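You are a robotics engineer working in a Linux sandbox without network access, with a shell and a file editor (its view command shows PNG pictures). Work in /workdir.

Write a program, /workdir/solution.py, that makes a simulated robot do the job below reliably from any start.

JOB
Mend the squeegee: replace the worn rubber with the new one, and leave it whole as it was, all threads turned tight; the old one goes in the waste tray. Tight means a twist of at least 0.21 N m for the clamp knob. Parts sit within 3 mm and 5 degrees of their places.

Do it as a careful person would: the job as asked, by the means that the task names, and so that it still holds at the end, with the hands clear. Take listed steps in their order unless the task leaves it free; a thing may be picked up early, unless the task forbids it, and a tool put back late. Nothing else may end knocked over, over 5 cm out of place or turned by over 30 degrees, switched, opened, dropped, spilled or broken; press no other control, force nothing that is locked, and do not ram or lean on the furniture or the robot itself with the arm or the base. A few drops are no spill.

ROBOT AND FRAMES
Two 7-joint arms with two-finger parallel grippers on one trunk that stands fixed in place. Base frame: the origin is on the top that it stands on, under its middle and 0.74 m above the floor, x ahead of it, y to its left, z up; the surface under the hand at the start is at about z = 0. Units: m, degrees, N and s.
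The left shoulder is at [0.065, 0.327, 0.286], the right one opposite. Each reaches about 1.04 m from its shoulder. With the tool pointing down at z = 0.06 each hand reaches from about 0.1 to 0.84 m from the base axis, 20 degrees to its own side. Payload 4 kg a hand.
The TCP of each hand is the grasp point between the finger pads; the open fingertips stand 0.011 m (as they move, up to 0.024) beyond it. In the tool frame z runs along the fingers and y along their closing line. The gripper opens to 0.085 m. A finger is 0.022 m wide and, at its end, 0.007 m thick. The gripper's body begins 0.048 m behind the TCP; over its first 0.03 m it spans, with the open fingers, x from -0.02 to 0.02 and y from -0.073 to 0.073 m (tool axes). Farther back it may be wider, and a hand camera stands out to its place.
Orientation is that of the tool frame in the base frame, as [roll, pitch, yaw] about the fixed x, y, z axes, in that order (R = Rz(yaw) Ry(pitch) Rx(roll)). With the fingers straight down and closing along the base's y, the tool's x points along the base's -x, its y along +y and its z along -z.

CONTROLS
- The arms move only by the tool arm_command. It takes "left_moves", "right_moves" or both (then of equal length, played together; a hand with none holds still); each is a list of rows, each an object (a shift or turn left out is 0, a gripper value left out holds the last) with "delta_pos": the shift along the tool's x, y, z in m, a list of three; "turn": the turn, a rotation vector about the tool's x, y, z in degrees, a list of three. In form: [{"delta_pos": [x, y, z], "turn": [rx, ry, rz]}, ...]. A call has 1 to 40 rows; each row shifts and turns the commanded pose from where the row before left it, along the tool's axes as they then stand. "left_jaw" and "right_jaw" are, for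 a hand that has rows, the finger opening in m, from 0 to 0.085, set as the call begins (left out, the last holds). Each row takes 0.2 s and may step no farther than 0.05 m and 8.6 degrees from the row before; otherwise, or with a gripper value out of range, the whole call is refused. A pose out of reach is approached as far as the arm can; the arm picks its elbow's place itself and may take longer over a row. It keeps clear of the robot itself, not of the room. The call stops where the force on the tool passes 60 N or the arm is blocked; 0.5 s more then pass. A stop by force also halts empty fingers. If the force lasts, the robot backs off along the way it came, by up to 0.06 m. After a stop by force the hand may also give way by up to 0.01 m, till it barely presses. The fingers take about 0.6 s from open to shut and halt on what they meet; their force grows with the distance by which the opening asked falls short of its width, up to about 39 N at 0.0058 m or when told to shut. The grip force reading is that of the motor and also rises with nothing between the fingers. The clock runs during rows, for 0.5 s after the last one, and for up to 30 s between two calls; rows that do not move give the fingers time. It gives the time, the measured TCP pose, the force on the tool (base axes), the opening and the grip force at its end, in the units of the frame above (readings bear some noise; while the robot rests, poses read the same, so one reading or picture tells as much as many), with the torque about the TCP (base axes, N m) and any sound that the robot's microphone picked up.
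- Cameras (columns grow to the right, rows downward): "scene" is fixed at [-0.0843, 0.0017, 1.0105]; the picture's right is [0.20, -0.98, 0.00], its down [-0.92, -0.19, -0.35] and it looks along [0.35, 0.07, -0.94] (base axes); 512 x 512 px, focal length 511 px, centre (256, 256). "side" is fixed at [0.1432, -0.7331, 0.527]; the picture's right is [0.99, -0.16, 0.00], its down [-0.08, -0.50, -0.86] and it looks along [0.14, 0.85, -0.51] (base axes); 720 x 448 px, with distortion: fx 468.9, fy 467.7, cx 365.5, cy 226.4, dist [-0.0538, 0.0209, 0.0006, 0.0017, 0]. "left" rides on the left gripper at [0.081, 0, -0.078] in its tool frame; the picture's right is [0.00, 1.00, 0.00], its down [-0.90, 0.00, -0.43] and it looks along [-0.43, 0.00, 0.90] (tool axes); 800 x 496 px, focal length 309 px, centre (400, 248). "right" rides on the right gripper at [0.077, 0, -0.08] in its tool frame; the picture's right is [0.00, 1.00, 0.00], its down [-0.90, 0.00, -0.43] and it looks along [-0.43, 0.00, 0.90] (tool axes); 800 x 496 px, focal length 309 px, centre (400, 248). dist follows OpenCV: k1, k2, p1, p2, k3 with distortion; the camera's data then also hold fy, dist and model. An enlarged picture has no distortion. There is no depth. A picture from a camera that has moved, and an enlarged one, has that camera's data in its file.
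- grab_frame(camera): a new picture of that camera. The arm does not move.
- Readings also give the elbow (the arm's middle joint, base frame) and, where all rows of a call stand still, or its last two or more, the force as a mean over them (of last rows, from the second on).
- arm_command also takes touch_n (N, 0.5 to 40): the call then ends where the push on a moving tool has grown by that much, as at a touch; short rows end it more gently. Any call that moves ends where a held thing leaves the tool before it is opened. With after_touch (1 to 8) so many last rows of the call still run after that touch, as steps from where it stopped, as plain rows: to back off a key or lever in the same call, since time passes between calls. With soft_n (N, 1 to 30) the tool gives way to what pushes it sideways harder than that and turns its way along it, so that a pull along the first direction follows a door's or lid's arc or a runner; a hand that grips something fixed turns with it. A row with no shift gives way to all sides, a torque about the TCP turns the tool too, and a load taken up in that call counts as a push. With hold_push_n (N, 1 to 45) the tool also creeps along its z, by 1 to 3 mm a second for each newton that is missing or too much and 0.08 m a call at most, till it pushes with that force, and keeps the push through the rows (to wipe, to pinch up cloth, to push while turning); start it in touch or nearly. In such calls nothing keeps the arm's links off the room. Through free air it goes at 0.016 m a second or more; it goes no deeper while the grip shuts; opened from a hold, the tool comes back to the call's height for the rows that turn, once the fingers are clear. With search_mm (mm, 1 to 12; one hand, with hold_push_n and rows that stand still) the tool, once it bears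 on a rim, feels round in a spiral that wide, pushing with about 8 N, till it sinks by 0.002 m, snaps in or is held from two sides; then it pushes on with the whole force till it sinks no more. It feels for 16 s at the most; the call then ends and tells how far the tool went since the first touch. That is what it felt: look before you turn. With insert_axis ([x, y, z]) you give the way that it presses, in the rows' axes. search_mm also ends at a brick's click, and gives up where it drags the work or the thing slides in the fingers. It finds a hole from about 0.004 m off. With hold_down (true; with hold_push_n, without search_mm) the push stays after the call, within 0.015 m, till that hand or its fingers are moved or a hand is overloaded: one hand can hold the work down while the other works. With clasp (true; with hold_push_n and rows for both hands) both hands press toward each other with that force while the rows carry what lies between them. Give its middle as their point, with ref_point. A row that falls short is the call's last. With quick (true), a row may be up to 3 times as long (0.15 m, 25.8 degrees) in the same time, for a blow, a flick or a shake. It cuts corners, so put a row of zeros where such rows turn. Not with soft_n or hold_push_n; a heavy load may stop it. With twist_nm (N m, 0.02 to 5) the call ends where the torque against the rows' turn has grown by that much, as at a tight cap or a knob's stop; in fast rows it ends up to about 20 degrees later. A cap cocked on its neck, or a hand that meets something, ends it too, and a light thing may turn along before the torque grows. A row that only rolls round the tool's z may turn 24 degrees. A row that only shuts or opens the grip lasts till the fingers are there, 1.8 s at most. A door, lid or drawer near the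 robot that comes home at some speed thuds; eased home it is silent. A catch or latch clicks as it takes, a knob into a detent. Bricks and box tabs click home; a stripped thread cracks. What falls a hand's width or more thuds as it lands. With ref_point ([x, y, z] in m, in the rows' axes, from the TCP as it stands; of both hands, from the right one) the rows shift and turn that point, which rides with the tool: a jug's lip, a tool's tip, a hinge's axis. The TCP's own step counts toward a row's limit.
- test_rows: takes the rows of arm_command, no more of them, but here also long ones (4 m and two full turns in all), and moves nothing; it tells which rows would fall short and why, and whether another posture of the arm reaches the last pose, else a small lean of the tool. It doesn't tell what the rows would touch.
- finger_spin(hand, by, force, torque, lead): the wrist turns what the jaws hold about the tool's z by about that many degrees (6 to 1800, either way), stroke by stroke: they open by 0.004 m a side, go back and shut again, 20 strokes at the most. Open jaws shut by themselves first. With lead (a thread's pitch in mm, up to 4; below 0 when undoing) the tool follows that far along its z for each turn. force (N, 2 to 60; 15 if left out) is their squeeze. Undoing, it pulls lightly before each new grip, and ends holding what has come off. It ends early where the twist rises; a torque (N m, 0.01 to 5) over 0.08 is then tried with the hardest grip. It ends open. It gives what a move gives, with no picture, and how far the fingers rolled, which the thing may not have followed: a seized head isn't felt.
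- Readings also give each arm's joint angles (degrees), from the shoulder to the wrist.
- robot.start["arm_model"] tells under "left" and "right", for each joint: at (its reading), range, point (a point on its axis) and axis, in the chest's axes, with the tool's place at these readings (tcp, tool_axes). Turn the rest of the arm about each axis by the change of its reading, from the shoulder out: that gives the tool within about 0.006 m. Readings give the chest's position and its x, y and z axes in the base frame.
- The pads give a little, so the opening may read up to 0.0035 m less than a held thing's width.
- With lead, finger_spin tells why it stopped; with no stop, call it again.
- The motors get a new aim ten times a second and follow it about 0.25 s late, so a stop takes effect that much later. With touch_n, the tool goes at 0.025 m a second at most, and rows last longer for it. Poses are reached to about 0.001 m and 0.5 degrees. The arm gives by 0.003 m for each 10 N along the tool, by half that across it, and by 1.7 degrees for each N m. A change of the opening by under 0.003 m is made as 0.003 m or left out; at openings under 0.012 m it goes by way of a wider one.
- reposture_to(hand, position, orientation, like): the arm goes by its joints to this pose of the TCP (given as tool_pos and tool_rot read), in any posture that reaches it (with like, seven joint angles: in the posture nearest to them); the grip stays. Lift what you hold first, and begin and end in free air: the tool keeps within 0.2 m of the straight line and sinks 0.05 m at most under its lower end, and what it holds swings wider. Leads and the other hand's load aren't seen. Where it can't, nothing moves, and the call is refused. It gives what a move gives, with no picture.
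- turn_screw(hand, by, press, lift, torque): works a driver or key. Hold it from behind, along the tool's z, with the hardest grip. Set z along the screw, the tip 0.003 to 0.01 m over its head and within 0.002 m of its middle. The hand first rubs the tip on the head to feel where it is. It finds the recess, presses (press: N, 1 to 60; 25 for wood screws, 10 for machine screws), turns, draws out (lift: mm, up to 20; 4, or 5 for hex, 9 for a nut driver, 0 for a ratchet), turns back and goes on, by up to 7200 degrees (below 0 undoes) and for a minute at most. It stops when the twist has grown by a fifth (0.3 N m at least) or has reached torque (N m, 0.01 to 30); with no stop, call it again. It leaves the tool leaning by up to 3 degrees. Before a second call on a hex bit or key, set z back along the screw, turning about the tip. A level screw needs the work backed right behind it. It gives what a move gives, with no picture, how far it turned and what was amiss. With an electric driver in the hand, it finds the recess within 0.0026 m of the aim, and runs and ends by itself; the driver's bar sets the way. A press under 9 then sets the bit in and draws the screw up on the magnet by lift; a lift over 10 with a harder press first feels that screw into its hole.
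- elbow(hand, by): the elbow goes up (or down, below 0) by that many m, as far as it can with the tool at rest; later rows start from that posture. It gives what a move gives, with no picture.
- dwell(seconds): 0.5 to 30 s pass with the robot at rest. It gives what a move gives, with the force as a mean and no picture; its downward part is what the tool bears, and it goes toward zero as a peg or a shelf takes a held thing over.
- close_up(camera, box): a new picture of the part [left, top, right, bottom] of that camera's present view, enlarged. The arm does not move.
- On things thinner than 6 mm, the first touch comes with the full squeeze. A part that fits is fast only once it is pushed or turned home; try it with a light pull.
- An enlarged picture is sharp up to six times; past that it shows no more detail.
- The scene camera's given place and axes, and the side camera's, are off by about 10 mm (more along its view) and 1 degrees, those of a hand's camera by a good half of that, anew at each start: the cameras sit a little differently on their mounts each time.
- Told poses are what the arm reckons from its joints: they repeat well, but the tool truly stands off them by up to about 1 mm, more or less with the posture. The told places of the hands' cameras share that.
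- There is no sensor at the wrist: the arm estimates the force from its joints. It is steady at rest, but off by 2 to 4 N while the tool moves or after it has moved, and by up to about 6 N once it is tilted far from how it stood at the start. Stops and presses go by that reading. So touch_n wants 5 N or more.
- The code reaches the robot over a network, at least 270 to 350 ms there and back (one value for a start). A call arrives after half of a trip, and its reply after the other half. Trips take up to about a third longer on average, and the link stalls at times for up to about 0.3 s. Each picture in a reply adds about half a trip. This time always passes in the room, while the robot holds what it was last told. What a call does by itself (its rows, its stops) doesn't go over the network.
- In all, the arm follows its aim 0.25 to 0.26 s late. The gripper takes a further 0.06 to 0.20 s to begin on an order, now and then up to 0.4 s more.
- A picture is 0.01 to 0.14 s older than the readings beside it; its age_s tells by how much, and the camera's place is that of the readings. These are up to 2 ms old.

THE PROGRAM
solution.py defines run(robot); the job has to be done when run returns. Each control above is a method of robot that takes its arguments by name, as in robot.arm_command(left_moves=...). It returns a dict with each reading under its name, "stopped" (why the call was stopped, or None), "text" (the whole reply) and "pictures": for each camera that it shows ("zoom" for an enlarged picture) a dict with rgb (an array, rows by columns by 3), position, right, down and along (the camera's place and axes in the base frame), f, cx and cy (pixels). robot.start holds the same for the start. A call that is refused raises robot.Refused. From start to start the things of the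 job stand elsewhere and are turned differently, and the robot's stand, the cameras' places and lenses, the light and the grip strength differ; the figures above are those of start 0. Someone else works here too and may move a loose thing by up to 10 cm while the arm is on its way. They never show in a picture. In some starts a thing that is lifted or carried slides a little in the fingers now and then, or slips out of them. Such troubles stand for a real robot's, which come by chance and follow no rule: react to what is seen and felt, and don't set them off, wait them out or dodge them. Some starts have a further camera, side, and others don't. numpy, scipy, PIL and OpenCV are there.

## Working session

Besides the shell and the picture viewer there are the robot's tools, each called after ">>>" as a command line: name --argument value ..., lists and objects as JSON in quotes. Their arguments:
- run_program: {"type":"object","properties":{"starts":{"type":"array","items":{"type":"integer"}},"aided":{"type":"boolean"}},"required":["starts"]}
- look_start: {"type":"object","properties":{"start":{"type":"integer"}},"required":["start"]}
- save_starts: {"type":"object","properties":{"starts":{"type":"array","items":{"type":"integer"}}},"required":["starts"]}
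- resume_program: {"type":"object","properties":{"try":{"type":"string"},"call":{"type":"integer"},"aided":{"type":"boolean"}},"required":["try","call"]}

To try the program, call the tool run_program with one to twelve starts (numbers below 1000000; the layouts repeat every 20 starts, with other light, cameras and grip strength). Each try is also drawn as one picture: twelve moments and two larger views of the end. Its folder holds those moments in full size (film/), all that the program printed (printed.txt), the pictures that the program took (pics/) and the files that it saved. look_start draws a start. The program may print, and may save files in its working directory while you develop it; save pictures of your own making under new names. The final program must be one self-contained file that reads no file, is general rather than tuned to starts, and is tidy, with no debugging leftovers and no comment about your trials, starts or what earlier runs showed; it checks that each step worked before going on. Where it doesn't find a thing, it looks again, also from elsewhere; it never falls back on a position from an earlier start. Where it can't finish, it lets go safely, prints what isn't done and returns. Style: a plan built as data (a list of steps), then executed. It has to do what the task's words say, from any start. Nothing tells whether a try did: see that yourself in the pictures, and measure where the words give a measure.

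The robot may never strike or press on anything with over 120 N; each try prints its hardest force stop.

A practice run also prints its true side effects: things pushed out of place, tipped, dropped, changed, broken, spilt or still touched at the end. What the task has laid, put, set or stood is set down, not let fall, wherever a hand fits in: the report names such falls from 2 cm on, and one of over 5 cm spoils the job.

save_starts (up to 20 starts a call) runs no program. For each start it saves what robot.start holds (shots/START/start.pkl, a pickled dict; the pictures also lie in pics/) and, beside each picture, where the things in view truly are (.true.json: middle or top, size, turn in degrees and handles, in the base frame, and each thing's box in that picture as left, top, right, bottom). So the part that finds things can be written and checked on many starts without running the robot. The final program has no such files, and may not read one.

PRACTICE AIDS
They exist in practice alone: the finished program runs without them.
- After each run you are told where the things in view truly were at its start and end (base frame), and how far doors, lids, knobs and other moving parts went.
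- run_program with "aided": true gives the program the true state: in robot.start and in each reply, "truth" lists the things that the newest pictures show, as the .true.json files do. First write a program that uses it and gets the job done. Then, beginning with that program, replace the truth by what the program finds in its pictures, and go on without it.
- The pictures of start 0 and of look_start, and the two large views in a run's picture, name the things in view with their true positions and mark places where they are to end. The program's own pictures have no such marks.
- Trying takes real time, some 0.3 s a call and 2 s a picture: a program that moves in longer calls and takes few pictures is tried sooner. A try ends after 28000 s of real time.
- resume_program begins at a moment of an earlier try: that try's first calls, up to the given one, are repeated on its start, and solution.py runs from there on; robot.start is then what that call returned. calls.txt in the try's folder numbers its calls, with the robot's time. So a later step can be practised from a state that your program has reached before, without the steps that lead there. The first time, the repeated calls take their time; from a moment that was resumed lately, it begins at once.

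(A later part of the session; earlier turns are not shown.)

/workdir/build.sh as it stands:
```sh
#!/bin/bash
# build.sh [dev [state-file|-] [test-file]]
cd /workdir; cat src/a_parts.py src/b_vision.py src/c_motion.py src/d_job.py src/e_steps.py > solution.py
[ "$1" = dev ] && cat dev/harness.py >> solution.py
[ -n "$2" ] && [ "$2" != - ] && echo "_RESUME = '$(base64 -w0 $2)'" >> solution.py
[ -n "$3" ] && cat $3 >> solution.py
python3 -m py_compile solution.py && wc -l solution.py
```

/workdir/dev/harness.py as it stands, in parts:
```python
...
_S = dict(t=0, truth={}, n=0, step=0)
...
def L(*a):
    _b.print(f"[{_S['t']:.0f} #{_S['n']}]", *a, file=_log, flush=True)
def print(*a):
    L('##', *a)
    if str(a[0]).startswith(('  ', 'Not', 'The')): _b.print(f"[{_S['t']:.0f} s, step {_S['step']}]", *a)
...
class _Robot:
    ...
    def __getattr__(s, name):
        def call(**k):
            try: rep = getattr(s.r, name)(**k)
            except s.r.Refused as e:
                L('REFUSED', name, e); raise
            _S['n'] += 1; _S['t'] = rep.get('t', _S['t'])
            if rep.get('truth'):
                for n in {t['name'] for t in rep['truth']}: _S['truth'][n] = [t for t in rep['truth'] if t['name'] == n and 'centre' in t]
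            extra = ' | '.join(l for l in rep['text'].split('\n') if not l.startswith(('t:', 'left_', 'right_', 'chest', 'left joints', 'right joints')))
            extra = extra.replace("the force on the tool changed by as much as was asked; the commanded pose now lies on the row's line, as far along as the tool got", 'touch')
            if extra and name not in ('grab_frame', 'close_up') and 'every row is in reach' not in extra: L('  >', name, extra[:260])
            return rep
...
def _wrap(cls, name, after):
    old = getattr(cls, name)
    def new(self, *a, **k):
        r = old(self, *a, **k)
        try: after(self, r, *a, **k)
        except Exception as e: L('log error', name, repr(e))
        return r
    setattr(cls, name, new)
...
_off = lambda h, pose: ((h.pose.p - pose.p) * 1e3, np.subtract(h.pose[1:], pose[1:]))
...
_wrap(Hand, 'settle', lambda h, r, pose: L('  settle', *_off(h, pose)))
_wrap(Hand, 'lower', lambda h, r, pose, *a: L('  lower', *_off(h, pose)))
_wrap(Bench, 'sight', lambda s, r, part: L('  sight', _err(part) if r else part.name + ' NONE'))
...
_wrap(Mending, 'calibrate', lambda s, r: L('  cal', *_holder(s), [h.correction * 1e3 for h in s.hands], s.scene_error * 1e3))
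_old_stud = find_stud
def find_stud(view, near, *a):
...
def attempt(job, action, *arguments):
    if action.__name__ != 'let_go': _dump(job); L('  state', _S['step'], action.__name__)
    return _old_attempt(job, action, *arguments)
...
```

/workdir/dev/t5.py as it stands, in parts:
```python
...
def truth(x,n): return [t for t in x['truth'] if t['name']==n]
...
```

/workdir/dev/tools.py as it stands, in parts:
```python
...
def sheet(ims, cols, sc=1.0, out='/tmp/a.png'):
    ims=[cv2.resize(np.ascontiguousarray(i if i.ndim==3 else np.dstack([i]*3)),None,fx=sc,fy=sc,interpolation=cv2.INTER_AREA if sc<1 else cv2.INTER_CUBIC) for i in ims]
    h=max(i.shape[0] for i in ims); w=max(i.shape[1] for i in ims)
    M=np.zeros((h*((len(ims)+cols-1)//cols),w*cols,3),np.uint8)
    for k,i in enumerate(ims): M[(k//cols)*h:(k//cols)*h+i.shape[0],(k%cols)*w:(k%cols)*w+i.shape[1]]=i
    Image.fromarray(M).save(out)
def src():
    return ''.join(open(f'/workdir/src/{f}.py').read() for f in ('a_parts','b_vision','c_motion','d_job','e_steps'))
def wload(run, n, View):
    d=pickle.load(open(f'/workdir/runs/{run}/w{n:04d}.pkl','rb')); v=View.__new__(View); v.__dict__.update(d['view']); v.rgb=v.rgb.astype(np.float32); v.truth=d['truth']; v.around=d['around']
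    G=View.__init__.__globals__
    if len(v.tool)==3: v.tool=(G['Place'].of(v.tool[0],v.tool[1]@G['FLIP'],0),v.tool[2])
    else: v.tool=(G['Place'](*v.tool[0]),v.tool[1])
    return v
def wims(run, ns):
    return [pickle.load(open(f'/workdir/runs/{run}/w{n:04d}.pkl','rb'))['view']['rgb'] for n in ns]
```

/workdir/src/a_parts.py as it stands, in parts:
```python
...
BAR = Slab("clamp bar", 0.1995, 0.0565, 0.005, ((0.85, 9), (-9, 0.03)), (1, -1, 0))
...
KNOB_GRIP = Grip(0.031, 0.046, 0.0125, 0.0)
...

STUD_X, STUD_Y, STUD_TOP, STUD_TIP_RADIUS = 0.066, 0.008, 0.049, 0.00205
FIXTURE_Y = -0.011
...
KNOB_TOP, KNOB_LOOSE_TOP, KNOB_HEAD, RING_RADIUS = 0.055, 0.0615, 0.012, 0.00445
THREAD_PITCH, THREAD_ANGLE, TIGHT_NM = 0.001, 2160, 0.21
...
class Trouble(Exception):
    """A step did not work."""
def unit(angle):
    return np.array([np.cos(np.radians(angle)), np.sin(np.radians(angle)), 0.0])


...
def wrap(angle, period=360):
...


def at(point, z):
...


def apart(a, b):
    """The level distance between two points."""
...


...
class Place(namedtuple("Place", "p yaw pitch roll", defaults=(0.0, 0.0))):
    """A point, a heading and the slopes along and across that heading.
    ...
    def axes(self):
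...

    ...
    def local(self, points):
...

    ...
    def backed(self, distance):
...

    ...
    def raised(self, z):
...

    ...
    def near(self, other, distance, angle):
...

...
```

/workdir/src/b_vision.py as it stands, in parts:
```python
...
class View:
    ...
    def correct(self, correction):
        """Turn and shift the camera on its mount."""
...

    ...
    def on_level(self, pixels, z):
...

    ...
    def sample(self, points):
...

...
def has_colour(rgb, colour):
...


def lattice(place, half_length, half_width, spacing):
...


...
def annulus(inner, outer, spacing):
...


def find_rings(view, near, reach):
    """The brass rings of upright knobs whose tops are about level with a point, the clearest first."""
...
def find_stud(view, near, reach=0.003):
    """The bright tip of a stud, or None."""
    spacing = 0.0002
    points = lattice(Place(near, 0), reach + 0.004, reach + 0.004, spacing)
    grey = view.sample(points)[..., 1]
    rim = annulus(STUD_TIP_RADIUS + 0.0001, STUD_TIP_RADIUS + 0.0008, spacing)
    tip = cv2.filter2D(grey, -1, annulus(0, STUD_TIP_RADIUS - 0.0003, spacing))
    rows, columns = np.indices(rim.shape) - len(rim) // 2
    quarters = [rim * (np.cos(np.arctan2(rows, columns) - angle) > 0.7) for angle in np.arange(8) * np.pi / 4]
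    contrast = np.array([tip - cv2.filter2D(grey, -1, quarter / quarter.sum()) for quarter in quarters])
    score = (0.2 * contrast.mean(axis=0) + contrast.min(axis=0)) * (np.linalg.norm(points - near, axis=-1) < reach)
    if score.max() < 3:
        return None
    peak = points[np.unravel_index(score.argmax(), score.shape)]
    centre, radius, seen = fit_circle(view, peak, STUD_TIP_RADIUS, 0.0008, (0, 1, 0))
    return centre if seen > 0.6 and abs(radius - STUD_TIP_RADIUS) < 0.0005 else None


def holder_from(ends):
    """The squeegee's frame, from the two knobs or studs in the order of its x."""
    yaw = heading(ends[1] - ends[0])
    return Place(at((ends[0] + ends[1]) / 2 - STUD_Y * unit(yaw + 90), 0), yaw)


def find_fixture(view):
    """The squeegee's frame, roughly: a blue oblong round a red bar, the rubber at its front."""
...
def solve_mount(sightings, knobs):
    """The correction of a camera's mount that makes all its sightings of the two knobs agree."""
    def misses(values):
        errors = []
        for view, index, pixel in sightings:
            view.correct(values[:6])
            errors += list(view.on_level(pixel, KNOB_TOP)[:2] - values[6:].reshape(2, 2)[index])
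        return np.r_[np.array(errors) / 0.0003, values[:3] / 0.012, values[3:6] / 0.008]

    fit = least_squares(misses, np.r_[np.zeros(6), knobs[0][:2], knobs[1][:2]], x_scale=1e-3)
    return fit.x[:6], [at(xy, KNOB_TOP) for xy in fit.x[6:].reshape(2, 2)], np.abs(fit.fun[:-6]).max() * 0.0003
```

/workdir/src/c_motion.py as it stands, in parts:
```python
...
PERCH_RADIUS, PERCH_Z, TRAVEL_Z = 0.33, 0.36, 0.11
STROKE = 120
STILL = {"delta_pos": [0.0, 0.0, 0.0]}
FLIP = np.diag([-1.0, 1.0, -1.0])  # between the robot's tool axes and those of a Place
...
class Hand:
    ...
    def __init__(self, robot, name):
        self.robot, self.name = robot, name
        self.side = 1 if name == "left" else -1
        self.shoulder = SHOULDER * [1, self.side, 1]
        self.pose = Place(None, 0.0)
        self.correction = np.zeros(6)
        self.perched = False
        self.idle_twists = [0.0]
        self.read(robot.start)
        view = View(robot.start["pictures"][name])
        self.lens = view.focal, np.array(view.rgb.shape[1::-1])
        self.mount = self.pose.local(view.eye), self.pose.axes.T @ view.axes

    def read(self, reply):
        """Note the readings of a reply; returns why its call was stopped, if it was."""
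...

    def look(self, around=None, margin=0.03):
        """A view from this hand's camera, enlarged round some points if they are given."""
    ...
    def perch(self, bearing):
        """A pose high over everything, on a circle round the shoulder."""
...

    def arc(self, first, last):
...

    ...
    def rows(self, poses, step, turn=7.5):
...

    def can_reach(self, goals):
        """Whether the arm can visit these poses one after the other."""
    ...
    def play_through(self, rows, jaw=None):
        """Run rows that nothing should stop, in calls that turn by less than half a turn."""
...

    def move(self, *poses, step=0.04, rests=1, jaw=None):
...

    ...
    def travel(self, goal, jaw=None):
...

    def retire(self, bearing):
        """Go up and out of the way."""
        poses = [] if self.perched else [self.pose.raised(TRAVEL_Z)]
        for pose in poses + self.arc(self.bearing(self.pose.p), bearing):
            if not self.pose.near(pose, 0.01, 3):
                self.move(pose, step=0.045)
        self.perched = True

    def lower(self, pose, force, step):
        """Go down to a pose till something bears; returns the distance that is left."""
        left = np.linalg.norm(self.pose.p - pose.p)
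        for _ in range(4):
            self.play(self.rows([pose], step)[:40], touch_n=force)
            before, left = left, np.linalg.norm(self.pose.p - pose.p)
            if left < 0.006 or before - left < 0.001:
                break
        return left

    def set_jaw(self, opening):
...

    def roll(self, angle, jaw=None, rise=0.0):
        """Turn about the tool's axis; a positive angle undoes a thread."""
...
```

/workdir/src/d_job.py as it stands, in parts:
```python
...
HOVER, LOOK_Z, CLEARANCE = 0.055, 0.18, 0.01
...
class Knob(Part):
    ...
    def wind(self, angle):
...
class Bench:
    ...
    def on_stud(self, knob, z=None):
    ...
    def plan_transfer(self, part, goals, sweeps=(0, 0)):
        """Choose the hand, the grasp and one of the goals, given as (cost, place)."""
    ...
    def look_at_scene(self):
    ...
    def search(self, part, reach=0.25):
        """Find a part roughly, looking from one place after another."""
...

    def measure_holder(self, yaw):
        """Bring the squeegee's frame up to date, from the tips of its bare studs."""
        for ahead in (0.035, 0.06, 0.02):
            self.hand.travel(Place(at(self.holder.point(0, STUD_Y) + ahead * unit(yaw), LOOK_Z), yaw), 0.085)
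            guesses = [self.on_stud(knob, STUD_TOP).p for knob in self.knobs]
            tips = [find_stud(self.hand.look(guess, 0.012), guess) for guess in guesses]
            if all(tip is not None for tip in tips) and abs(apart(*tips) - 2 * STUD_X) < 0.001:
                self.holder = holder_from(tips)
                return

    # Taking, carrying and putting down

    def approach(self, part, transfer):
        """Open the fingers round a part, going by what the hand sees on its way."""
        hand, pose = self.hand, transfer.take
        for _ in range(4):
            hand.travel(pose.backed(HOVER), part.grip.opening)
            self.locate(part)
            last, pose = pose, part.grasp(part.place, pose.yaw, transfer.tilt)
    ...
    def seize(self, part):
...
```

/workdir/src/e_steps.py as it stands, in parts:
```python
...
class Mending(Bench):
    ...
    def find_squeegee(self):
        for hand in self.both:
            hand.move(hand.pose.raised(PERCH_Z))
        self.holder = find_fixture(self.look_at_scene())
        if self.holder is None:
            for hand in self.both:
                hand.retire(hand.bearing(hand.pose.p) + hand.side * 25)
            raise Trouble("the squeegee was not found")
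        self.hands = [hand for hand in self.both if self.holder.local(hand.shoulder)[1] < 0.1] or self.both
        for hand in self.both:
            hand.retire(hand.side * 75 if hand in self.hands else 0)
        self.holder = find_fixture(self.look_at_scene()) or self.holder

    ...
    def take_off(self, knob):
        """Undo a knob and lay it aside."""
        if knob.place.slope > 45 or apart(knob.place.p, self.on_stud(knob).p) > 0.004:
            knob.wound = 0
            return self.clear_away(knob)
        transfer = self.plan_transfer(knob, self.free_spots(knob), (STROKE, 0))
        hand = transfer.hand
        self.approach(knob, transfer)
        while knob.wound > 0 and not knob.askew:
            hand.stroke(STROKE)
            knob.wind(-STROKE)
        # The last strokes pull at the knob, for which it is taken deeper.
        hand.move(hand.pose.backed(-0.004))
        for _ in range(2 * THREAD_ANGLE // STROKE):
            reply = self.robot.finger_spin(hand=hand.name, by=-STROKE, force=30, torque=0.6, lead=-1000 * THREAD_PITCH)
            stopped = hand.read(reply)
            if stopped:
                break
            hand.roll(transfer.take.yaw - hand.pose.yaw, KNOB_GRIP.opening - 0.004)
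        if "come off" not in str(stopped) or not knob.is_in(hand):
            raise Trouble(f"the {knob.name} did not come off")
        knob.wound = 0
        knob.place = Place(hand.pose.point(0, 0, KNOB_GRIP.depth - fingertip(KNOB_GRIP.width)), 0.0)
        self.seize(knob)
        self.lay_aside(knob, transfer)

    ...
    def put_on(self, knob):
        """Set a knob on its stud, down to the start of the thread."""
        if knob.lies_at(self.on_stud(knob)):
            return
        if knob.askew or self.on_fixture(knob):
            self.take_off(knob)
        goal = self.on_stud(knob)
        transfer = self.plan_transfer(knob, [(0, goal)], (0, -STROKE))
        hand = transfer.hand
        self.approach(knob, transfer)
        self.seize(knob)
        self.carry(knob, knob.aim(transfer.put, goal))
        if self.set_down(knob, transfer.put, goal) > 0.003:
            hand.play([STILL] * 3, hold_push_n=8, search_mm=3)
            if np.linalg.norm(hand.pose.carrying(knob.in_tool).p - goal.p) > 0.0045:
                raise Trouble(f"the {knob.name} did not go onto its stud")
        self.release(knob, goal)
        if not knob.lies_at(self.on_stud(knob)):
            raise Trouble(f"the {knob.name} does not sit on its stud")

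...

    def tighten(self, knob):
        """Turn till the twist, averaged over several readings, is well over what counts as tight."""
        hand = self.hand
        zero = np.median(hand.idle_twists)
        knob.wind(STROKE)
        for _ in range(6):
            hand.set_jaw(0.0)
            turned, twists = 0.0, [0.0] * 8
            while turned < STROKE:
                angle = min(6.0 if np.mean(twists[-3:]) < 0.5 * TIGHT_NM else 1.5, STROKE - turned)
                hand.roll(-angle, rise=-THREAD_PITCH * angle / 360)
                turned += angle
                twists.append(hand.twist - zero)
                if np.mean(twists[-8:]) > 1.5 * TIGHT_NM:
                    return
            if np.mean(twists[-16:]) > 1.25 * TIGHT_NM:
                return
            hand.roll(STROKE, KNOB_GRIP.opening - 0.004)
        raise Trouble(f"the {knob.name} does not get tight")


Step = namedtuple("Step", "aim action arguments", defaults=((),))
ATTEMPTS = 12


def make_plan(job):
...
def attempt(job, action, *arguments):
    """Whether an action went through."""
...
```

```bash
cd /workdir/dev && grep -l -i crack ../runs/*/printed.txt ../runs/*/log.txt; cat > t10.py <<'E'
from tools import *
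import os,re
exec(src())
np.set_printoptions(precision=1,suppress=True,linewidth=170)
def gather(run):
    log=open(f'../runs/{run}/log.txt').read(); last=int(re.search(r'#(\d+)\]   cal',log).group(1))
    ns=sorted(int(f[1:5]) for f in os.listdir(f'../runs/{run}') if f.startswith('w') and f.endswith('pkl'))
    hands={}; rest=[]
    for n in ns:
        v=wload(run,n,View); key=round(v.tool[0].local(v.told[1])[0],3)
        if n>last: rest.append((n,key,v)); continue
        ks=[np.array(k) for k in v.around[0]]
        hands.setdefault(key,[]).extend((v,i,v.pixel(r[0])) for i,r in enumerate(find_rings(v,k,.045) for k in ks) if r)
    return hands,rest,ks
def solve(sightings,knobs,sm,sr,st,sd):
    def misses(values):
        errors=[]
        for view,index,pixel in sightings:
            view.correct(values[:6]); errors+=list(view.on_level(pixel,KNOB_TOP)[:2]-values[6:].reshape(2,2)[index])
        return np.r_[np.array(errors)/sm,values[:3]/sr,values[3:6]/st,(apart(values[6:8],values[8:])-.132)/sd]
    fit=least_squares(misses,np.r_[np.zeros(6),knobs[0][:2],knobs[1][:2]],x_scale=1e-3)
    return fit.x[:6],fit.x[6:].reshape(2,2),fit.fun[:-7]*sm
if __name__=='__main__':
  import sys
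  for run in sys.argv[1:]:
    hands,rest,ks=gather(run)
    for key,S in hands.items():
        print(run,key,[(np.round(v.tool[0].p[2],2),round(v.tool[0].yaw)) for v,i,p in S if i==0],len(S))
        for prm in ((.0003,.012,.008,1),(.0005,.006,np.array([.0035,.0035,.006]),.0002)):
            c,k,res=solve(S,ks,*prm); errs=[]
            for n,kk,v in rest:
                if kk!=key or not v.around or np.ndim(v.around[0])!=1 or v.around[1]!=0.06: continue
                v.correct(c); t=min(v.truth['clamp knob'],key=lambda t:apart(t['centre'],v.around[0])); z={.045:.055,.011:.021}.get(t['centre'][2],.0615)
                r=find_rings(v,at(t['centre'],z),.005)
                if r: errs.append(v.tool[0].axes.T@(r[0]-at(t['centre'],z))*1e3)
            print('   ',c*1e3,k.ravel()*1e3,'d %.1f'%(apart(*k)*1e3),'res %.2f'%(np.abs(res).max()*1e3),'err(tool)',np.mean(errs,0) if errs else None,len(errs))
E
python3 t10.py 012_start0 012_start7 013_start7 013_start18
```

```text
012_start0 -0.082 [(np.float64(0.2), 90), (np.float64(0.11), 90), (np.float64(0.16), 179), (np.float64(0.11), 270), (np.float64(0.2), 270)] 10
    [ 4.5 -6.6  3.6  5.6 11.7 -4.7] [327.4 177.1 327.1  44.9] d 132.2 res 0.18 err(tool) None 0
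    [ 2.5 -2.8  0.4  4.9 11.2 -4.5] [327.  177.1 327.3  45. ] d 132.0 res 0.29 err(tool) None 0
012_start0 -0.077 [(np.float64(0.2), -90), (np.float64(0.11), -90), (np.float64(0.16), -180), (np.float64(0.11), -270), (np.float64(0.2), -270)] 10
    [ 0.6 -0.4  3.6  3.4 -3.7  6.6] [327.7 175.9 328.4  44.1] d 131.9 res 0.16 err(tool) [-0.1  0.1  0. ] 12
    [ 0.3  0.9  1.   3.2 -3.7  6.5] [327.5 176.1 328.7  44.1] d 132.0 res 0.22 err(tool) [-0.1  0.1  0. ] 12
012_start7 -0.077 [(np.float64(0.2), 0), (np.float64(0.11), 0), (np.float64(0.16), -90), (np.float64(0.11), -180), (np.float64(0.2), -180)] 10
    [-6.6 -2.8  2.   1.4  0.9 -4.4] [524.7  28.  656.6  27.9] d 131.9 res 0.08 err(tool) [-0.2  0.1  0. ] 4
    [-5.6 -1.4  0.4  1.2  1.1 -4.5] [524.6  27.9 656.6  28. ] d 132.0 res 0.14 err(tool) [-0.1  0.1  0. ] 4
013_start7 -0.077 [(np.float64(0.2), 0), (np.float64(0.11), 0), (np.float64(0.16), -90), (np.float64(0.11), -180), (np.float64(0.2), -180)] 10
    [-5.8 -3.1  0.5  1.6  1.1 -4.7] [524.7  28.  656.7  28. ] d 132.0 res 0.19 err(tool) [-0.4  0.3  0. ] 12
    [-4.8 -1.8 -0.2  1.4  1.3 -4.7] [524.7  27.9 656.7  28.1] d 132.0 res 0.18 err(tool) [-0.3  0.3  0. ] 12
013_start18 -0.077 [(np.float64(0.2), 90), (np.float64(0.11), 90), (np.float64(0.16), 180), (np.float64(0.11), 270), (np.float64(0.2), 270), (np.float64(0.2), -90), (np.float64(0.11), -90), (np.float64(0.16), -180), (np.float64(0.11), -270), (np.float64(0.2), -270)] 20
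    [ 23.3 -29.2  38.    7.7   8.3   3.3] [329.1  72.6 323.6 -51.5] d 124.2 res 7.59 err(tool) [ 0.6  1.  -0. ] 13
    [  5.4 -15.6  11.7   5.8   5.   -5.7] [328.3  76.8 326.3 -54.6] d 131.4 res 7.46 err(tool) [ 0.5  0.8 -0. ] 13
```

```bash
cd /workdir/dev && sed -i 's/key=round(v.tool\[0\].local(v.told\[1\])\[0\],3)/key=tuple(np.round(v.tool[0].local(v.told[1])[[0,2]]*1e3,1).tolist())+(float(v.focal*0),)/; s/\[(np.round(v.tool\[0\].p\[2\],2),round(v.tool\[0\].yaw)) for v,i,p in S if i==0\],//' t10.py && python3 t10.py 013_start18; python3 - <<'E'
from tools import *
import os
exec(src())
np.set_printoptions(precision=2,suppress=True,linewidth=170)
run='013_start18'
for n in sorted(int(f[1:5]) for f in os.listdir(f'../runs/{run}') if f.startswith('w') and f.endswith('pkl'))[:22]:
    v=wload(run,n,View); print(n,v.tool[0].local(v.told[1])*1e3,v.tool[0].p*1e3,np.array(v.tool[0][1:]))
E
```

```text
013_start18 (-76.8, 79.1, 0.0) 10
    [  1.6   5.7  -3.6   5.    7.2 -14.4] [326.8  78.  326.9 -54.3] d 132.3 res 0.26 err(tool) [1.8 0.3 0. ] 7
    [ -0.1   3.3   0.1   5.4   6.8 -13.9] [327.1  77.8 326.6 -54.2] d 132.0 res 0.34 err(tool) [1.6 0.3 0. ] 7
013_start18 (-77.0, 80.6, 0.0) 10
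    [-4.3 -0.7  0.5 -0.2  0.2 -1. ] [327.4  77.  328.3 -54.7] d 131.7 res 0.14 err(tool) [-0.7  0.5  0. ] 6
    [-3.8 -0.9  0.6 -0.1  0.4 -1.4] [327.4  77.1 328.4 -54.9] d 132.0 res 0.20 err(tool) [-0.6  0.5  0. ] 6
19 [-76.84   1.27  79.07] [312.49  17.18 199.89] [89.7   0.03 -0.01]
22 [-76.84   1.27  79.07] [323.63   6.94 109.73] [89.7  -0.07  0.17]
25 [-76.84   1.27  79.07] [292.44   8.75 160.75] [180.11  -0.08  -0.02]
28 [-76.84   1.27  79.07] [302.82   5.74 110.37] [269.77   0.12  -0.07]
31 [-76.84   1.27  79.07] [323.09   8.03 200.66] [269.77  -0.02   0.12]
44 [-77.     0.14  80.6 ] [288.23  12.2  199.41] [-89.78   0.07  -0.02]
47 [-77.     0.14  80.6 ] [319.8   12.01 110.1 ] [-90.24   0.08  -0.03]
50 [-77.     0.14  80.6 ] [290.9   13.45 160.72] [-180.24    0.14   -0.27]
53 [-77.     0.14  80.6 ] [299.51  11.61 110.31] [-270.23    0.06    0.1 ]
56 [-77.     0.14  80.6 ] [320.2  13.4 199.5] [-270.22    0.07    0.09]
59 [-77.     0.14  80.6 ] [326.88  76.45 120.75] [-119.8    -0.11   -0.04]
101 [-77.     0.14  80.6 ] [328.54  76.02  75.05] [-0.04  0.11  0.22]
104 [-77.     0.14  80.6 ] [196.75 159.54  40.66] [-0.02  0.11  0.22]
110 [-77.     0.14  80.6 ] [197.38 160.03  84.68] [-0.02  0.01 -0.15]
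123 [-76.84   1.27  79.07] [327.69 -54.95 120.48] [0.23 0.11 0.22]
165 [-76.84   1.27  79.07] [327.35 -52.53  75.48] [119.86   0.05  -0.23]
168 [-76.84   1.27  79.07] [ 204.01 -138.16   43.35] [119.95  -0.16   0.1 ]
174 [-76.84   1.27  79.07] [ 203.81 -137.74   85.08] [119.95  -0.11   0.13]
176 [-76.84   1.27  79.07] [ 160.34 -163.12   94.49] [119.96  -0.11   0.08]
181 [-76.84   1.27  79.07] [314.54   4.38 115.88] [90.28  0.12 -0.03]
185 [-76.84   1.27  79.07] [314.19   5.12  60.9 ] [90.41 -0.19 -0.28]
188 [-76.84   1.27  79.07] [193.6    4.57  48.17] [90.43  0.34  0.06]
```

```bash
cd /workdir && python3 - <<'E'
p='src/a_parts.py'; s=open(p).read()
s=s.replace("STUD_X, STUD_Y, STUD_TOP, STUD_TIP_RADIUS = 0.066, 0.008, 0.049, 0.00205","STUD_X, STUD_Y, STUD_TOP, STUD_RADIUS, STUD_TIP_RADIUS = 0.066, 0.008, 0.049, 0.003, 0.00205")
open(p,'w').write(s)
p='src/b_vision.py'; s=open(p).read()
s=s.replace('''def holder_from(ends):''','''def find_stud_over_bar(view, near):
    """The end of a stud against the red of the bar, or None."""
    spacing = 0.0002
    points = lattice(Place(near, 0), 0.008, 0.008, spacing)
    red = has_colour(view.sample(points), BAR.colour).astype(np.float32)
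    rim, end = annulus(STUD_RADIUS, STUD_RADIUS + 0.0005, spacing), annulus(0, STUD_RADIUS, spacing)
    score = (cv2.filter2D(red, -1, rim) - 4 * cv2.filter2D(red, -1, end)) * (np.linalg.norm(points - near, axis=-1) < 0.004)
    return points[np.unravel_index(score.argmax(), score.shape)] if score.max() > 0.35 else None


def holder_from(ends):''')
s=s.replace('''        return np.r_[np.array(errors) / 0.0003, values[:3] / 0.012, values[3:6] / 0.008]''','''        return np.r_[np.array(errors) / 0.0004, values[:3] / 0.007, values[3:6] / [0.005, 0.005, 0.008]]''').replace("np.abs(fit.fun[:-6]).max() * 0.0003","np.abs(fit.fun[:-6]).max() * 0.0004")
open(p,'w').write(s)

p='src/c_motion.py'; s=open(p).read()
old=s[s.index('    def retire(self, bearing):'):s.index('    def lower(')]
new='''    def straighten(self):
        """From high over the bench, take the nearest perch with the elbow up and the wrist unwound."""
        bearing = self.bearing(self.pose.p)
        pose = self.perch(bearing)
        reply = self.robot.reposture_to(hand=self.name, position=pose.p.tolist(), like=[-self.side * bearing, *POSTURE],
                                        orientation=[180, 0, wrap(pose.yaw + 180)])
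        self.pose, self.perched = pose, True
        self.read(reply)

    def retire(self, bearing):
        """Go up and out of the way."""
        poses = [] if self.perched else [self.pose.raised(TRAVEL_Z)]
        for pose in poses + self.arc(self.bearing(self.pose.p), bearing):
            if not self.pose.near(pose, 0.01, 3):
                self.play_through(self.rows([pose], 0.045) + [STILL])
        self.perched = True

'''
s=s.replace(old,new)
s=s.replace("STROKE = 120\n","POSTURE = 5, 0, 90, 0, 85, 60  # the joints after the first, at a perch\nSTROKE = 120\n")
s=s.replace('''        self.pose = Place(None, 0.0)
''','''        self.pose = Place(None, 360.0 * self.side * (robot.start[f"{name}_joint angles"][6] < 0))
''')
open(p,'w').write(s)

p='src/e_steps.py'; s=open(p).read()
s=s.replace('''            hand.move(hand.pose.raised(PERCH_Z))
        self.holder = find_fixture(self.look_at_scene())
        if self.holder is None:
            for hand in self.both:
                hand.retire(hand.bearing(hand.pose.p) + hand.side * 25)
''','''            hand.move(hand.pose.raised(PERCH_Z))
            attempt(self, hand.straighten)
        self.holder = find_fixture(self.look_at_scene())
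        if self.holder is None:
            for hand in self.both:
                hand.retire(hand.side * min(hand.side * hand.bearing(hand.pose.p) + 25, 75))
''')
old=s[s.index('        goal = self.on_stud(knob)\n'):s.index('        self.approach(knob, transfer)\n        self.seize(knob)')]
new='''        goal, end = self.on_stud(knob), self.on_stud(knob, STUD_TOP - 0.001).p
        transfer = self.plan_transfer(knob, [(0, goal)], (0, -STROKE))
        hand = transfer.hand
        hand.travel(transfer.put.backed(HOVER), KNOB_GRIP.opening)
        seen = find_stud_over_bar(hand.look(end, 0.012), end)
        if seen is not None:
            goal = goal._replace(p=at(seen, KNOB_LOOSE_TOP))
'''
s=s.replace(old,new)
old=s[s.index('    def tighten('):s.index('Step = namedtuple')]
new='''    def tighten(self, knob):
        """Turn till the twist, averaged over several readings, has risen well over what counts as tight."""
        hand = self.hand
        idle, best = np.median(hand.idle_twists), 0.0
        angles, twists = [-60.0] * 8 + [0.0], [idle] * 9
        knob.wind(STROKE)
        for stroke in range(1, 7):
            hand.set_jaw(0.0)
            while angles[-1] < stroke * STROKE:
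                # The reading drifts, so it is also compared with that of a little earlier.
                base = max(idle, np.mean([twist for angle, twist in zip(angles, twists) if -70 <= angle - angles[-1] <= -30] or idle))
                best = max(best, np.mean(twists[-8:]) - base)
                if best > 1.6 * TIGHT_NM or np.mean(twists[-8:]) - idle > 2.3 * TIGHT_NM:
                    return
                angle = 6.0 if np.mean(twists[-3:]) - base < 0.5 * TIGHT_NM else 1.5
                hand.roll(-angle, rise=-THREAD_PITCH * angle / 360)
                angles.append(angles[-1] + angle)
                twists.append(hand.twist)
            if stroke > 1 and best > 1.3 * TIGHT_NM:
                return
            hand.roll(STROKE, KNOB_GRIP.opening - 0.004)
        raise Trouble(f"the {knob.name} does not get tight")


'''
s=s.replace(old,new)
open(p,'w').write(s)

p='dev/harness.py'; s=open(p).read()
s=s.replace("_S['n'] += 1; _S['t'] = rep.get('t', _S['t'])","_S['n'] += 1; _S['t'] = rep.get('t', _S['t']); _S['j'] = {h: [round(a) for a in rep.get(h + '_joint angles', [])] or _S.get('j', {}).get(h) for h in ('left', 'right')}")
s=s.replace("_old_stud = find_stud","""_wrap(Hand, 'retire', lambda h, r, b: L('  retired', h.name, _S['j'][h.name]))
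_wrap(Hand, 'straighten', lambda h, r: L('  straightened', h.name, _S['j'][h.name]))
_old_stud2 = find_stud_over_bar
def find_stud_over_bar(view, near, *a):
    r = _old_stud2(view, near, *a); L('  stud', *([None] if r is None else (r * 1e3, (r - near) * 1e3))); return r
_old_stud = find_stud""")
s=s.replace("L('  lower', *_off(h, pose))","L('  lower', *_off(h, pose), _S['j'][h.name])")
s=s.replace("    if action.__name__ != 'let_go':","    if action.__name__ not in ('let_go', 'straighten'):")
open(p,'w').write(s)
E
cd dev; cat > t9.py <<'E'
from tools import *
exec(src())
np.set_printoptions(precision=1,suppress=True,linewidth=170)
for n in (310,409):
    v=wload('012_start0',n,View); g=np.array(v.around[0])-[0,0,.001]
    print(n,*[None if r is None else r*1e3 for r in [find_stud_over_bar(v,g+d) for d in ((0,0,0),(-.0025,0,0),(.0025,0,0),(0,.0025,0))]])
sheet(wims('013_start7',[190,191,193,194]),2,0.7)
E
python3 t9.py
```

```text
310 [328.7 175.8  48. ] [328.8 175.6  48. ] [328.8 175.6  48. ] [328.7 175.7  48. ]
409 [327.6  43.2  48. ] [327.5  43.2  48. ] [327.5  43.2  48. ] [327.6  43.3  48. ]
```

View /tmp/a.png

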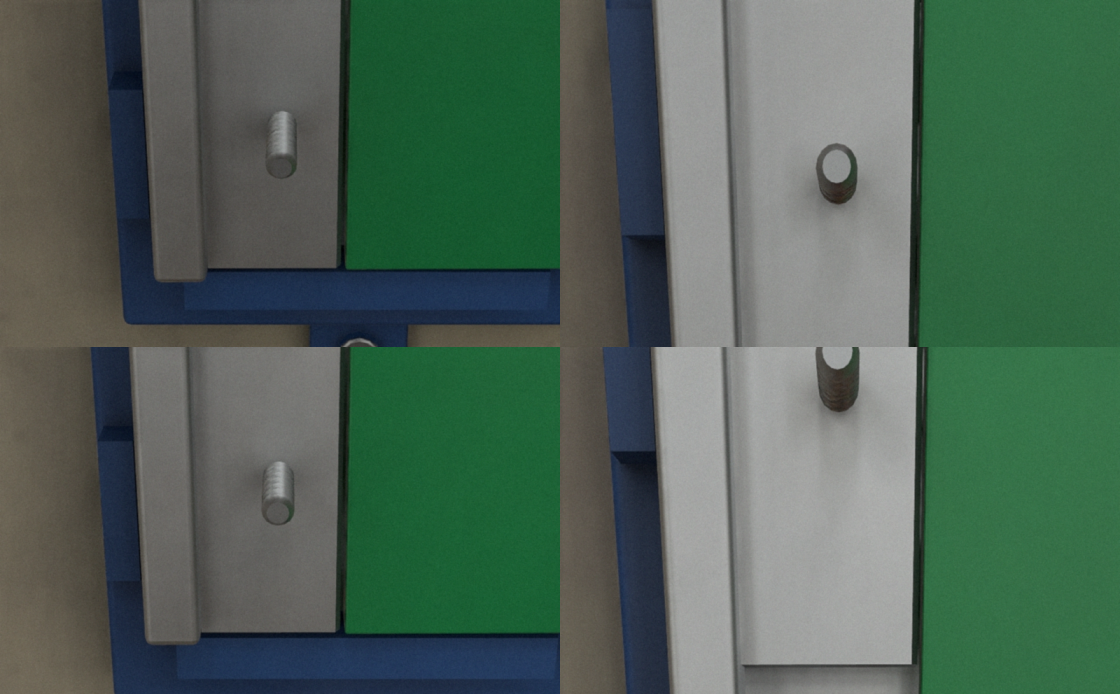

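```bash
cd /workdir/dev && cat > t9.py <<'E'
from tools import *
np.set_printoptions(precision=1,suppress=True,linewidth=170)
for w in ('0.2','0.5','1.0'):
  exec(src().replace('0.2 * contrast.mean',w+' * contrast.mean').replace("    return centre if seen > 0.6 and abs(radius - STUD_TIP","    global dbg; dbg=(round(float(score.max())),round(float(seen),2),round(float(radius)*1e3,2))\n    return centre if seen > 0.6 and abs(radius - STUD_TIP"))
  print(w)
  for run,ns in (('012_start0',(222,223,290,291)),('013_start7',(190,191,193,194)),('013_start18',(246,247))):
    for n in ns:
        v=wload(run,n,View); g=np.array(v.around[0]); dbg=None
        print(' ',n,*[None if r is None else r[:2]*1e3 for r in [find_stud(v,g+d) for d in ((-.0015,0,0),(.0015,0,0),(0,.0015,0),(0,0,0))]],dbg)
E
python3 t9.py
```

```text
0.2
  222 [327.8 174.8] [327.8 174.8] [327.8 174.8] [327.8 174.8] (38, 1.0, 2.02)
  223 [328.4  42.7] [328.4  42.7] [328.4  42.7] [328.4  42.7] (17, 1.0, 2.01)
  290 [328.1 175.6] [328.1 175.6] [328.1 175.6] [328.1 175.6] (39, 1.0, 2.01)
  291 [328.4  43.3] [328.4  43.3] [328.4  43.3] [328.4  43.3] (18, 1.0, 2.01)
  190 None None None None None
  191 [657.8  28.5] [657.8  28.5] [657.8  28.5] [657.8  28.5] (69, 1.0, 2.03)
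  193 [525.1  28.3] [525.1  28.3] [525.1  28.3] [525.1  28.3] (6, 1.0, 2.02)
  194 [657.2  28.5] [657.2  28.5] [657.4  28.5] [657.4  28.5] (78, 0.65, 1.91)
  246 [327.  77.] [327.  77.] [327.  77.] [327.  77.] (67, 1.0, 2.01)
  247 [328.9 -54.8] [328.9 -54.8] [328.9 -54.8] [328.9 -54.8] (22, 1.0, 2.01)
0.5
  222 [327.8 174.8] [327.8 174.8] [327.8 174.8] [327.8 174.8] (51, 1.0, 2.02)
  223 [328.4  42.7] [328.4  42.7] [328.4  42.7] [328.4  42.7] (31, 1.0, 2.01)
  290 [328.1 175.6] [328.1 175.6] [328.1 175.6] [328.1 175.6] (50, 1.0, 2.01)
  291 [328.4  43.3] [328.4  43.3] [328.4  43.3] [328.4  43.3] (32, 1.0, 2.01)
  190 None [529.7  28.4] None None (3, 0.6, 1.67)
  191 [657.8  28.5] [657.8  28.5] [657.8  28.5] [657.8  28.5] (91, 1.0, 2.03)
  193 [525.1  28.3] None [525.1  28.3] [525.1  28.3] (9, 1.0, 2.02)
  194 [657.2  28.5] [657.2  28.5] [657.4  28.5] [657.4  28.5] (103, 0.65, 1.91)
  246 [327.  77.] [327.  77.] [327.  77.] [327.  77.] (86, 1.0, 2.01)
  247 [328.9 -54.8] [328.9 -54.8] [328.9 -54.8] [328.9 -54.8] (41, 1.0, 2.01)
1.0
  222 [327.8 174.8] [327.8 174.8] [327.8 174.8] [327.8 174.8] (72, 1.0, 2.02)
  223 [328.4  42.7] [328.4  42.7] [328.4  42.7] [328.4  42.7] (55, 1.0, 2.01)
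  290 [328.1 175.6] [328.1 175.6] [328.1 175.6] [328.1 175.6] (70, 1.0, 2.01)
  291 [328.4  43.3] [328.4  43.3] [328.4  43.3] [328.4  43.3] (55, 1.0, 2.01)
  190 None [529.7  28.4] None None (4, 0.58, 1.76)
  191 [657.8  28.5] [657.8  28.5] [657.8  28.5] [657.8  28.5] (128, 1.0, 2.03)
  193 [525.1  28.3] None [525.1  28.3] [525.1  28.3] (15, 1.0, 2.02)
  194 [657.2  28.5] [657.2  28.5] [657.4  28.5] [657.4  28.5] (145, 0.65, 1.91)
  246 [327.  77.] [327.  77.] [327.  77.] [327.  77.] (119, 1.0, 2.01)
  247 [328.9 -54.8] [328.9 -54.8] [328.9 -54.8] [328.9 -54.8] (73, 1.0, 2.01)
```

```bash
cd /workdir && python3 - <<'E'
p='src/d_job.py'; s=open(p).read()
old=s[s.index('    def measure_holder('):s.index('    # Taking, carrying')]
new='''    def measure_holder(self, yaw):
        """Bring the squeegee's frame up to date, from the tips of its bare studs."""
        hand, tips = self.hand, []
        for knob in self.knobs:
            guess = self.on_stud(knob, STUD_TOP).p
            # One viewpoint serves for both, but a dull tip shows better from straight above.
            for point in (self.holder.point(0, STUD_Y) + 0.045 * unit(yaw), guess + 0.07 * unit(yaw), guess):
                pose = Place(at(point, LOOK_Z), yaw)
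                if hand.can_reach([pose]):
                    hand.travel(pose, 0.085)
                    tip = find_stud(hand.look(guess, 0.012), guess)
                    if tip is not None:
                        tips.append(tip)
                        break
        if len(tips) == 2 and abs(apart(*tips) - 2 * STUD_X) < 0.0015:
            self.holder = holder_from(tips)

'''
s=s.replace(old,new)
open(p,'w').write(s)
E
./build.sh dev
```

```text
1539 solution.py
```

>>> run_program --starts '[14,3,11,12]' --aided true

```text
start 14: the program ran to its end; ended at 1488 s after 778 calls; force stops 0; side effects: none; picture: runs/014_start14/film.png
truly, at the start (base frame, m): new rubber middle [0.262, 0.215, 0.019], turned -80.0 degrees; clamp bar middle [0.214, -0.04, 0.04], turned -90.0 degrees; clamp knob middle [0.228, 0.026, 0.045], turned -90.0 degrees; clamp knob middle [0.228, -0.106, 0.045], turned -90.0 degrees; worn rubber middle [0.19, -0.04, 0.025], turned -90.0 degrees; waste top [0.244, -0.355, 0.004], turned -89.0 degrees; carton middle [0.57, -0.5, 0.04], turned -85.0 degrees; squeegee leaflet middle [0.454, -0.063, 0.133], turned -91.0 degrees; squeegee holder middle [0.22, -0.04, 0.032], turned -90.0 degrees; ribbed rest middle [0.262, 0.215, 0.007], turned -80.0 degrees; waste tray middle [0.244, -0.355, 0.015], turned -89.0 degrees
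truly, at the end (base frame, m): new rubber middle [0.19, -0.04, 0.025], turned -90.0 degrees; clamp bar middle [0.213, -0.04, 0.04], turned -91.0 degrees; clamp knob middle [0.228, 0.025, 0.045], turned 51.0 degrees; clamp knob middle [0.228, -0.107, 0.045], turned -3.0 degrees; worn rubber middle [0.243, -0.354, 0.009], turned -89.0 degrees; waste top [0.244, -0.356, 0.004], turned -89.0 degrees
[606 s, step 8]    the new rubber did not go into its seat
[690 s, step 8]    the new rubber did not go into its seat
[965 s, step 11]    the first knob has not come down on the bar
[1488 s, step 14] The squeegee is mended.
real 1882 robot 1487.5

start 3: the program ran to its end; ended at 1700 s after 1055 calls; force stops 0; side effects: none; picture: runs/014_start3/film.png
truly, at the start (base frame, m): new rubber middle [0.308, 0.435, 0.019], turned -79.0 degrees; clamp bar middle [0.364, 0.11, 0.04], turned -90.0 degrees; clamp knob middle [0.378, 0.176, 0.045], turned -90.0 degrees; clamp knob middle [0.378, 0.044, 0.045], turned -90.0 degrees; worn rubber middle [0.34, 0.11, 0.025], turned -90.0 degrees; waste top [0.249, -0.219, 0.004], turned -96.0 degrees; squeegee leaflet middle [0.576, 0.003, 0.133], turned -91.0 degrees; squeegee holder middle [0.37, 0.11, 0.032], turned -90.0 degrees; ribbed rest middle [0.308, 0.435, 0.007], turned -79.0 degrees; carton middle [0.72, -0.35, 0.04], turned -85.0 degrees; waste tray middle [0.249, -0.219, 0.015], turned -96.0 degrees
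truly, at the end (base frame, m): new rubber middle [0.34, 0.109, 0.025], turned -89.0 degrees; clamp bar middle [0.19, 0.165, 0.011], turned -180.0 degrees; clamp knob middle [0.249, 0.261, 0.011], turned 35.0 degrees; clamp knob middle [0.051, 0.107, 0.015], turned 125.0 degrees; worn rubber middle [0.249, -0.222, 0.009], turned -96.0 degrees; waste top [0.249, -0.22, 0.004], turned -96.0 degrees; ribbed rest middle [0.309, 0.435, 0.007], turned -79.0 degrees
[545 s, step 8]    the new rubber did not go into its seat
[641 s, step 8]    the new rubber did not go into its seat
[766 s, step 9]    the clamp bar did not go into its seat
[862 s, step 9]    the clamp bar did not go into its seat
[958 s, step 9]    the clamp bar did not go into its seat
[1054 s, step 9]    the clamp bar did not go into its seat
[1151 s, step 9]    the clamp bar did not go into its seat
[1247 s, step 9]    the clamp bar did not go into its seat
[1288 s, step 9]    what the hand held has slipped out
[1358 s, step 9]    the clamp bar did not go into its seat
[1453 s, step 9]    the clamp bar did not go into its seat
[1549 s, step 9]    the clamp bar did not go into its seat
[1644 s, step 9]    the clamp bar did not go into its seat
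[1685 s, step 9]    what the hand held has slipped out
[1700 s, step 9] Not done: put the clamp bar back; put the first knob on; turn the first knob tight; put the second knob on; turn the second knob tight; take the hands clear
real 1878 robot 1700.0

start 11: the program ran to its end; ended at 952 s after 492 calls; force stops 0; side effects: none; picture: runs/014_start11/film.png
truly, at the start (base frame, m): new rubber middle [0.248, 0.231, 0.019], turned -99.0 degrees; clamp bar middle [0.364, -0.09, 0.04], turned -90.0 degrees; clamp knob middle [0.378, -0.024, 0.045], turned -90.0 degrees; clamp knob middle [0.378, -0.156, 0.045], turned -90.0 degrees; worn rubber middle [0.34, -0.09, 0.025], turned -90.0 degrees; waste top [0.455, -0.414, 0.004], turned -78.0 degrees; waste tray middle [0.455, -0.414, 0.015], turned -78.0 degrees; squeegee leaflet middle [0.594, -0.009, 0.133], turned -106.0 degrees; carton middle [0.72, -0.55, 0.04], turned -85.0 degrees; squeegee holder middle [0.37, -0.09, 0.032], turned -90.0 degrees; ribbed rest middle [0.248, 0.231, 0.007], turned -99.0 degrees
truly, at the end (base frame, m): new rubber middle [0.34, -0.091, 0.025], turned -90.0 degrees; clamp bar middle [0.365, -0.091, 0.04], turned -90.0 degrees; clamp knob middle [0.379, -0.025, 0.045], turned -5.0 degrees; clamp knob middle [0.379, -0.157, 0.045], turned -19.0 degrees; worn rubber middle [0.455, -0.414, 0.009], turned -78.0 degrees; waste top [0.455, -0.414, 0.004], turned -78.0 degrees
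[952 s, step 14] The squeegee is mended.
real 1236 robot 952.3

start 12: the program ran to its end; ended at 850 s after 461 calls; force stops 0; side effects: none; picture: runs/014_start12/film.png
truly, at the start (base frame, m): new rubber middle [0.393, 0.247, 0.019], turned -127.0 degrees; clamp bar middle [0.364, -0.09, 0.04], turned -90.0 degrees; clamp knob middle [0.378, -0.024, 0.045], turned -90.0 degrees; clamp knob middle [0.378, -0.156, 0.045], turned -90.0 degrees; worn rubber middle [0.34, -0.09, 0.025], turned -90.0 degrees; waste top [0.298, -0.415, 0.004], turned -87.0 degrees; squeegee leaflet middle [0.635, -0.05, 0.133], turned -97.0 degrees; waste tray middle [0.298, -0.415, 0.015], turned -87.0 degrees; squeegee holder middle [0.37, -0.09, 0.032], turned -90.0 degrees; ribbed rest middle [0.393, 0.247, 0.007], turned -127.0 degrees; carton middle [0.72, -0.55, 0.04], turned -85.0 degrees
truly, at the end (base frame, m): new rubber middle [0.34, -0.09, 0.025], turned -90.0 degrees; clamp bar middle [0.363, -0.091, 0.04], turned -90.0 degrees; clamp knob middle [0.378, -0.025, 0.045], turned 8.0 degrees; clamp knob middle [0.378, -0.157, 0.045], turned -1.0 degrees; worn rubber middle [0.297, -0.414, 0.009], turned -87.0 degrees; waste top [0.298, -0.415, 0.004], turned -87.0 degrees; waste tray middle [0.298, -0.415, 0.015], turned -87.0 degrees
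[386 s, step 7]    the waste tray does not lie as expected
[850 s, step 14] The squeegee is mended.
real 1155 robot 850.1
```

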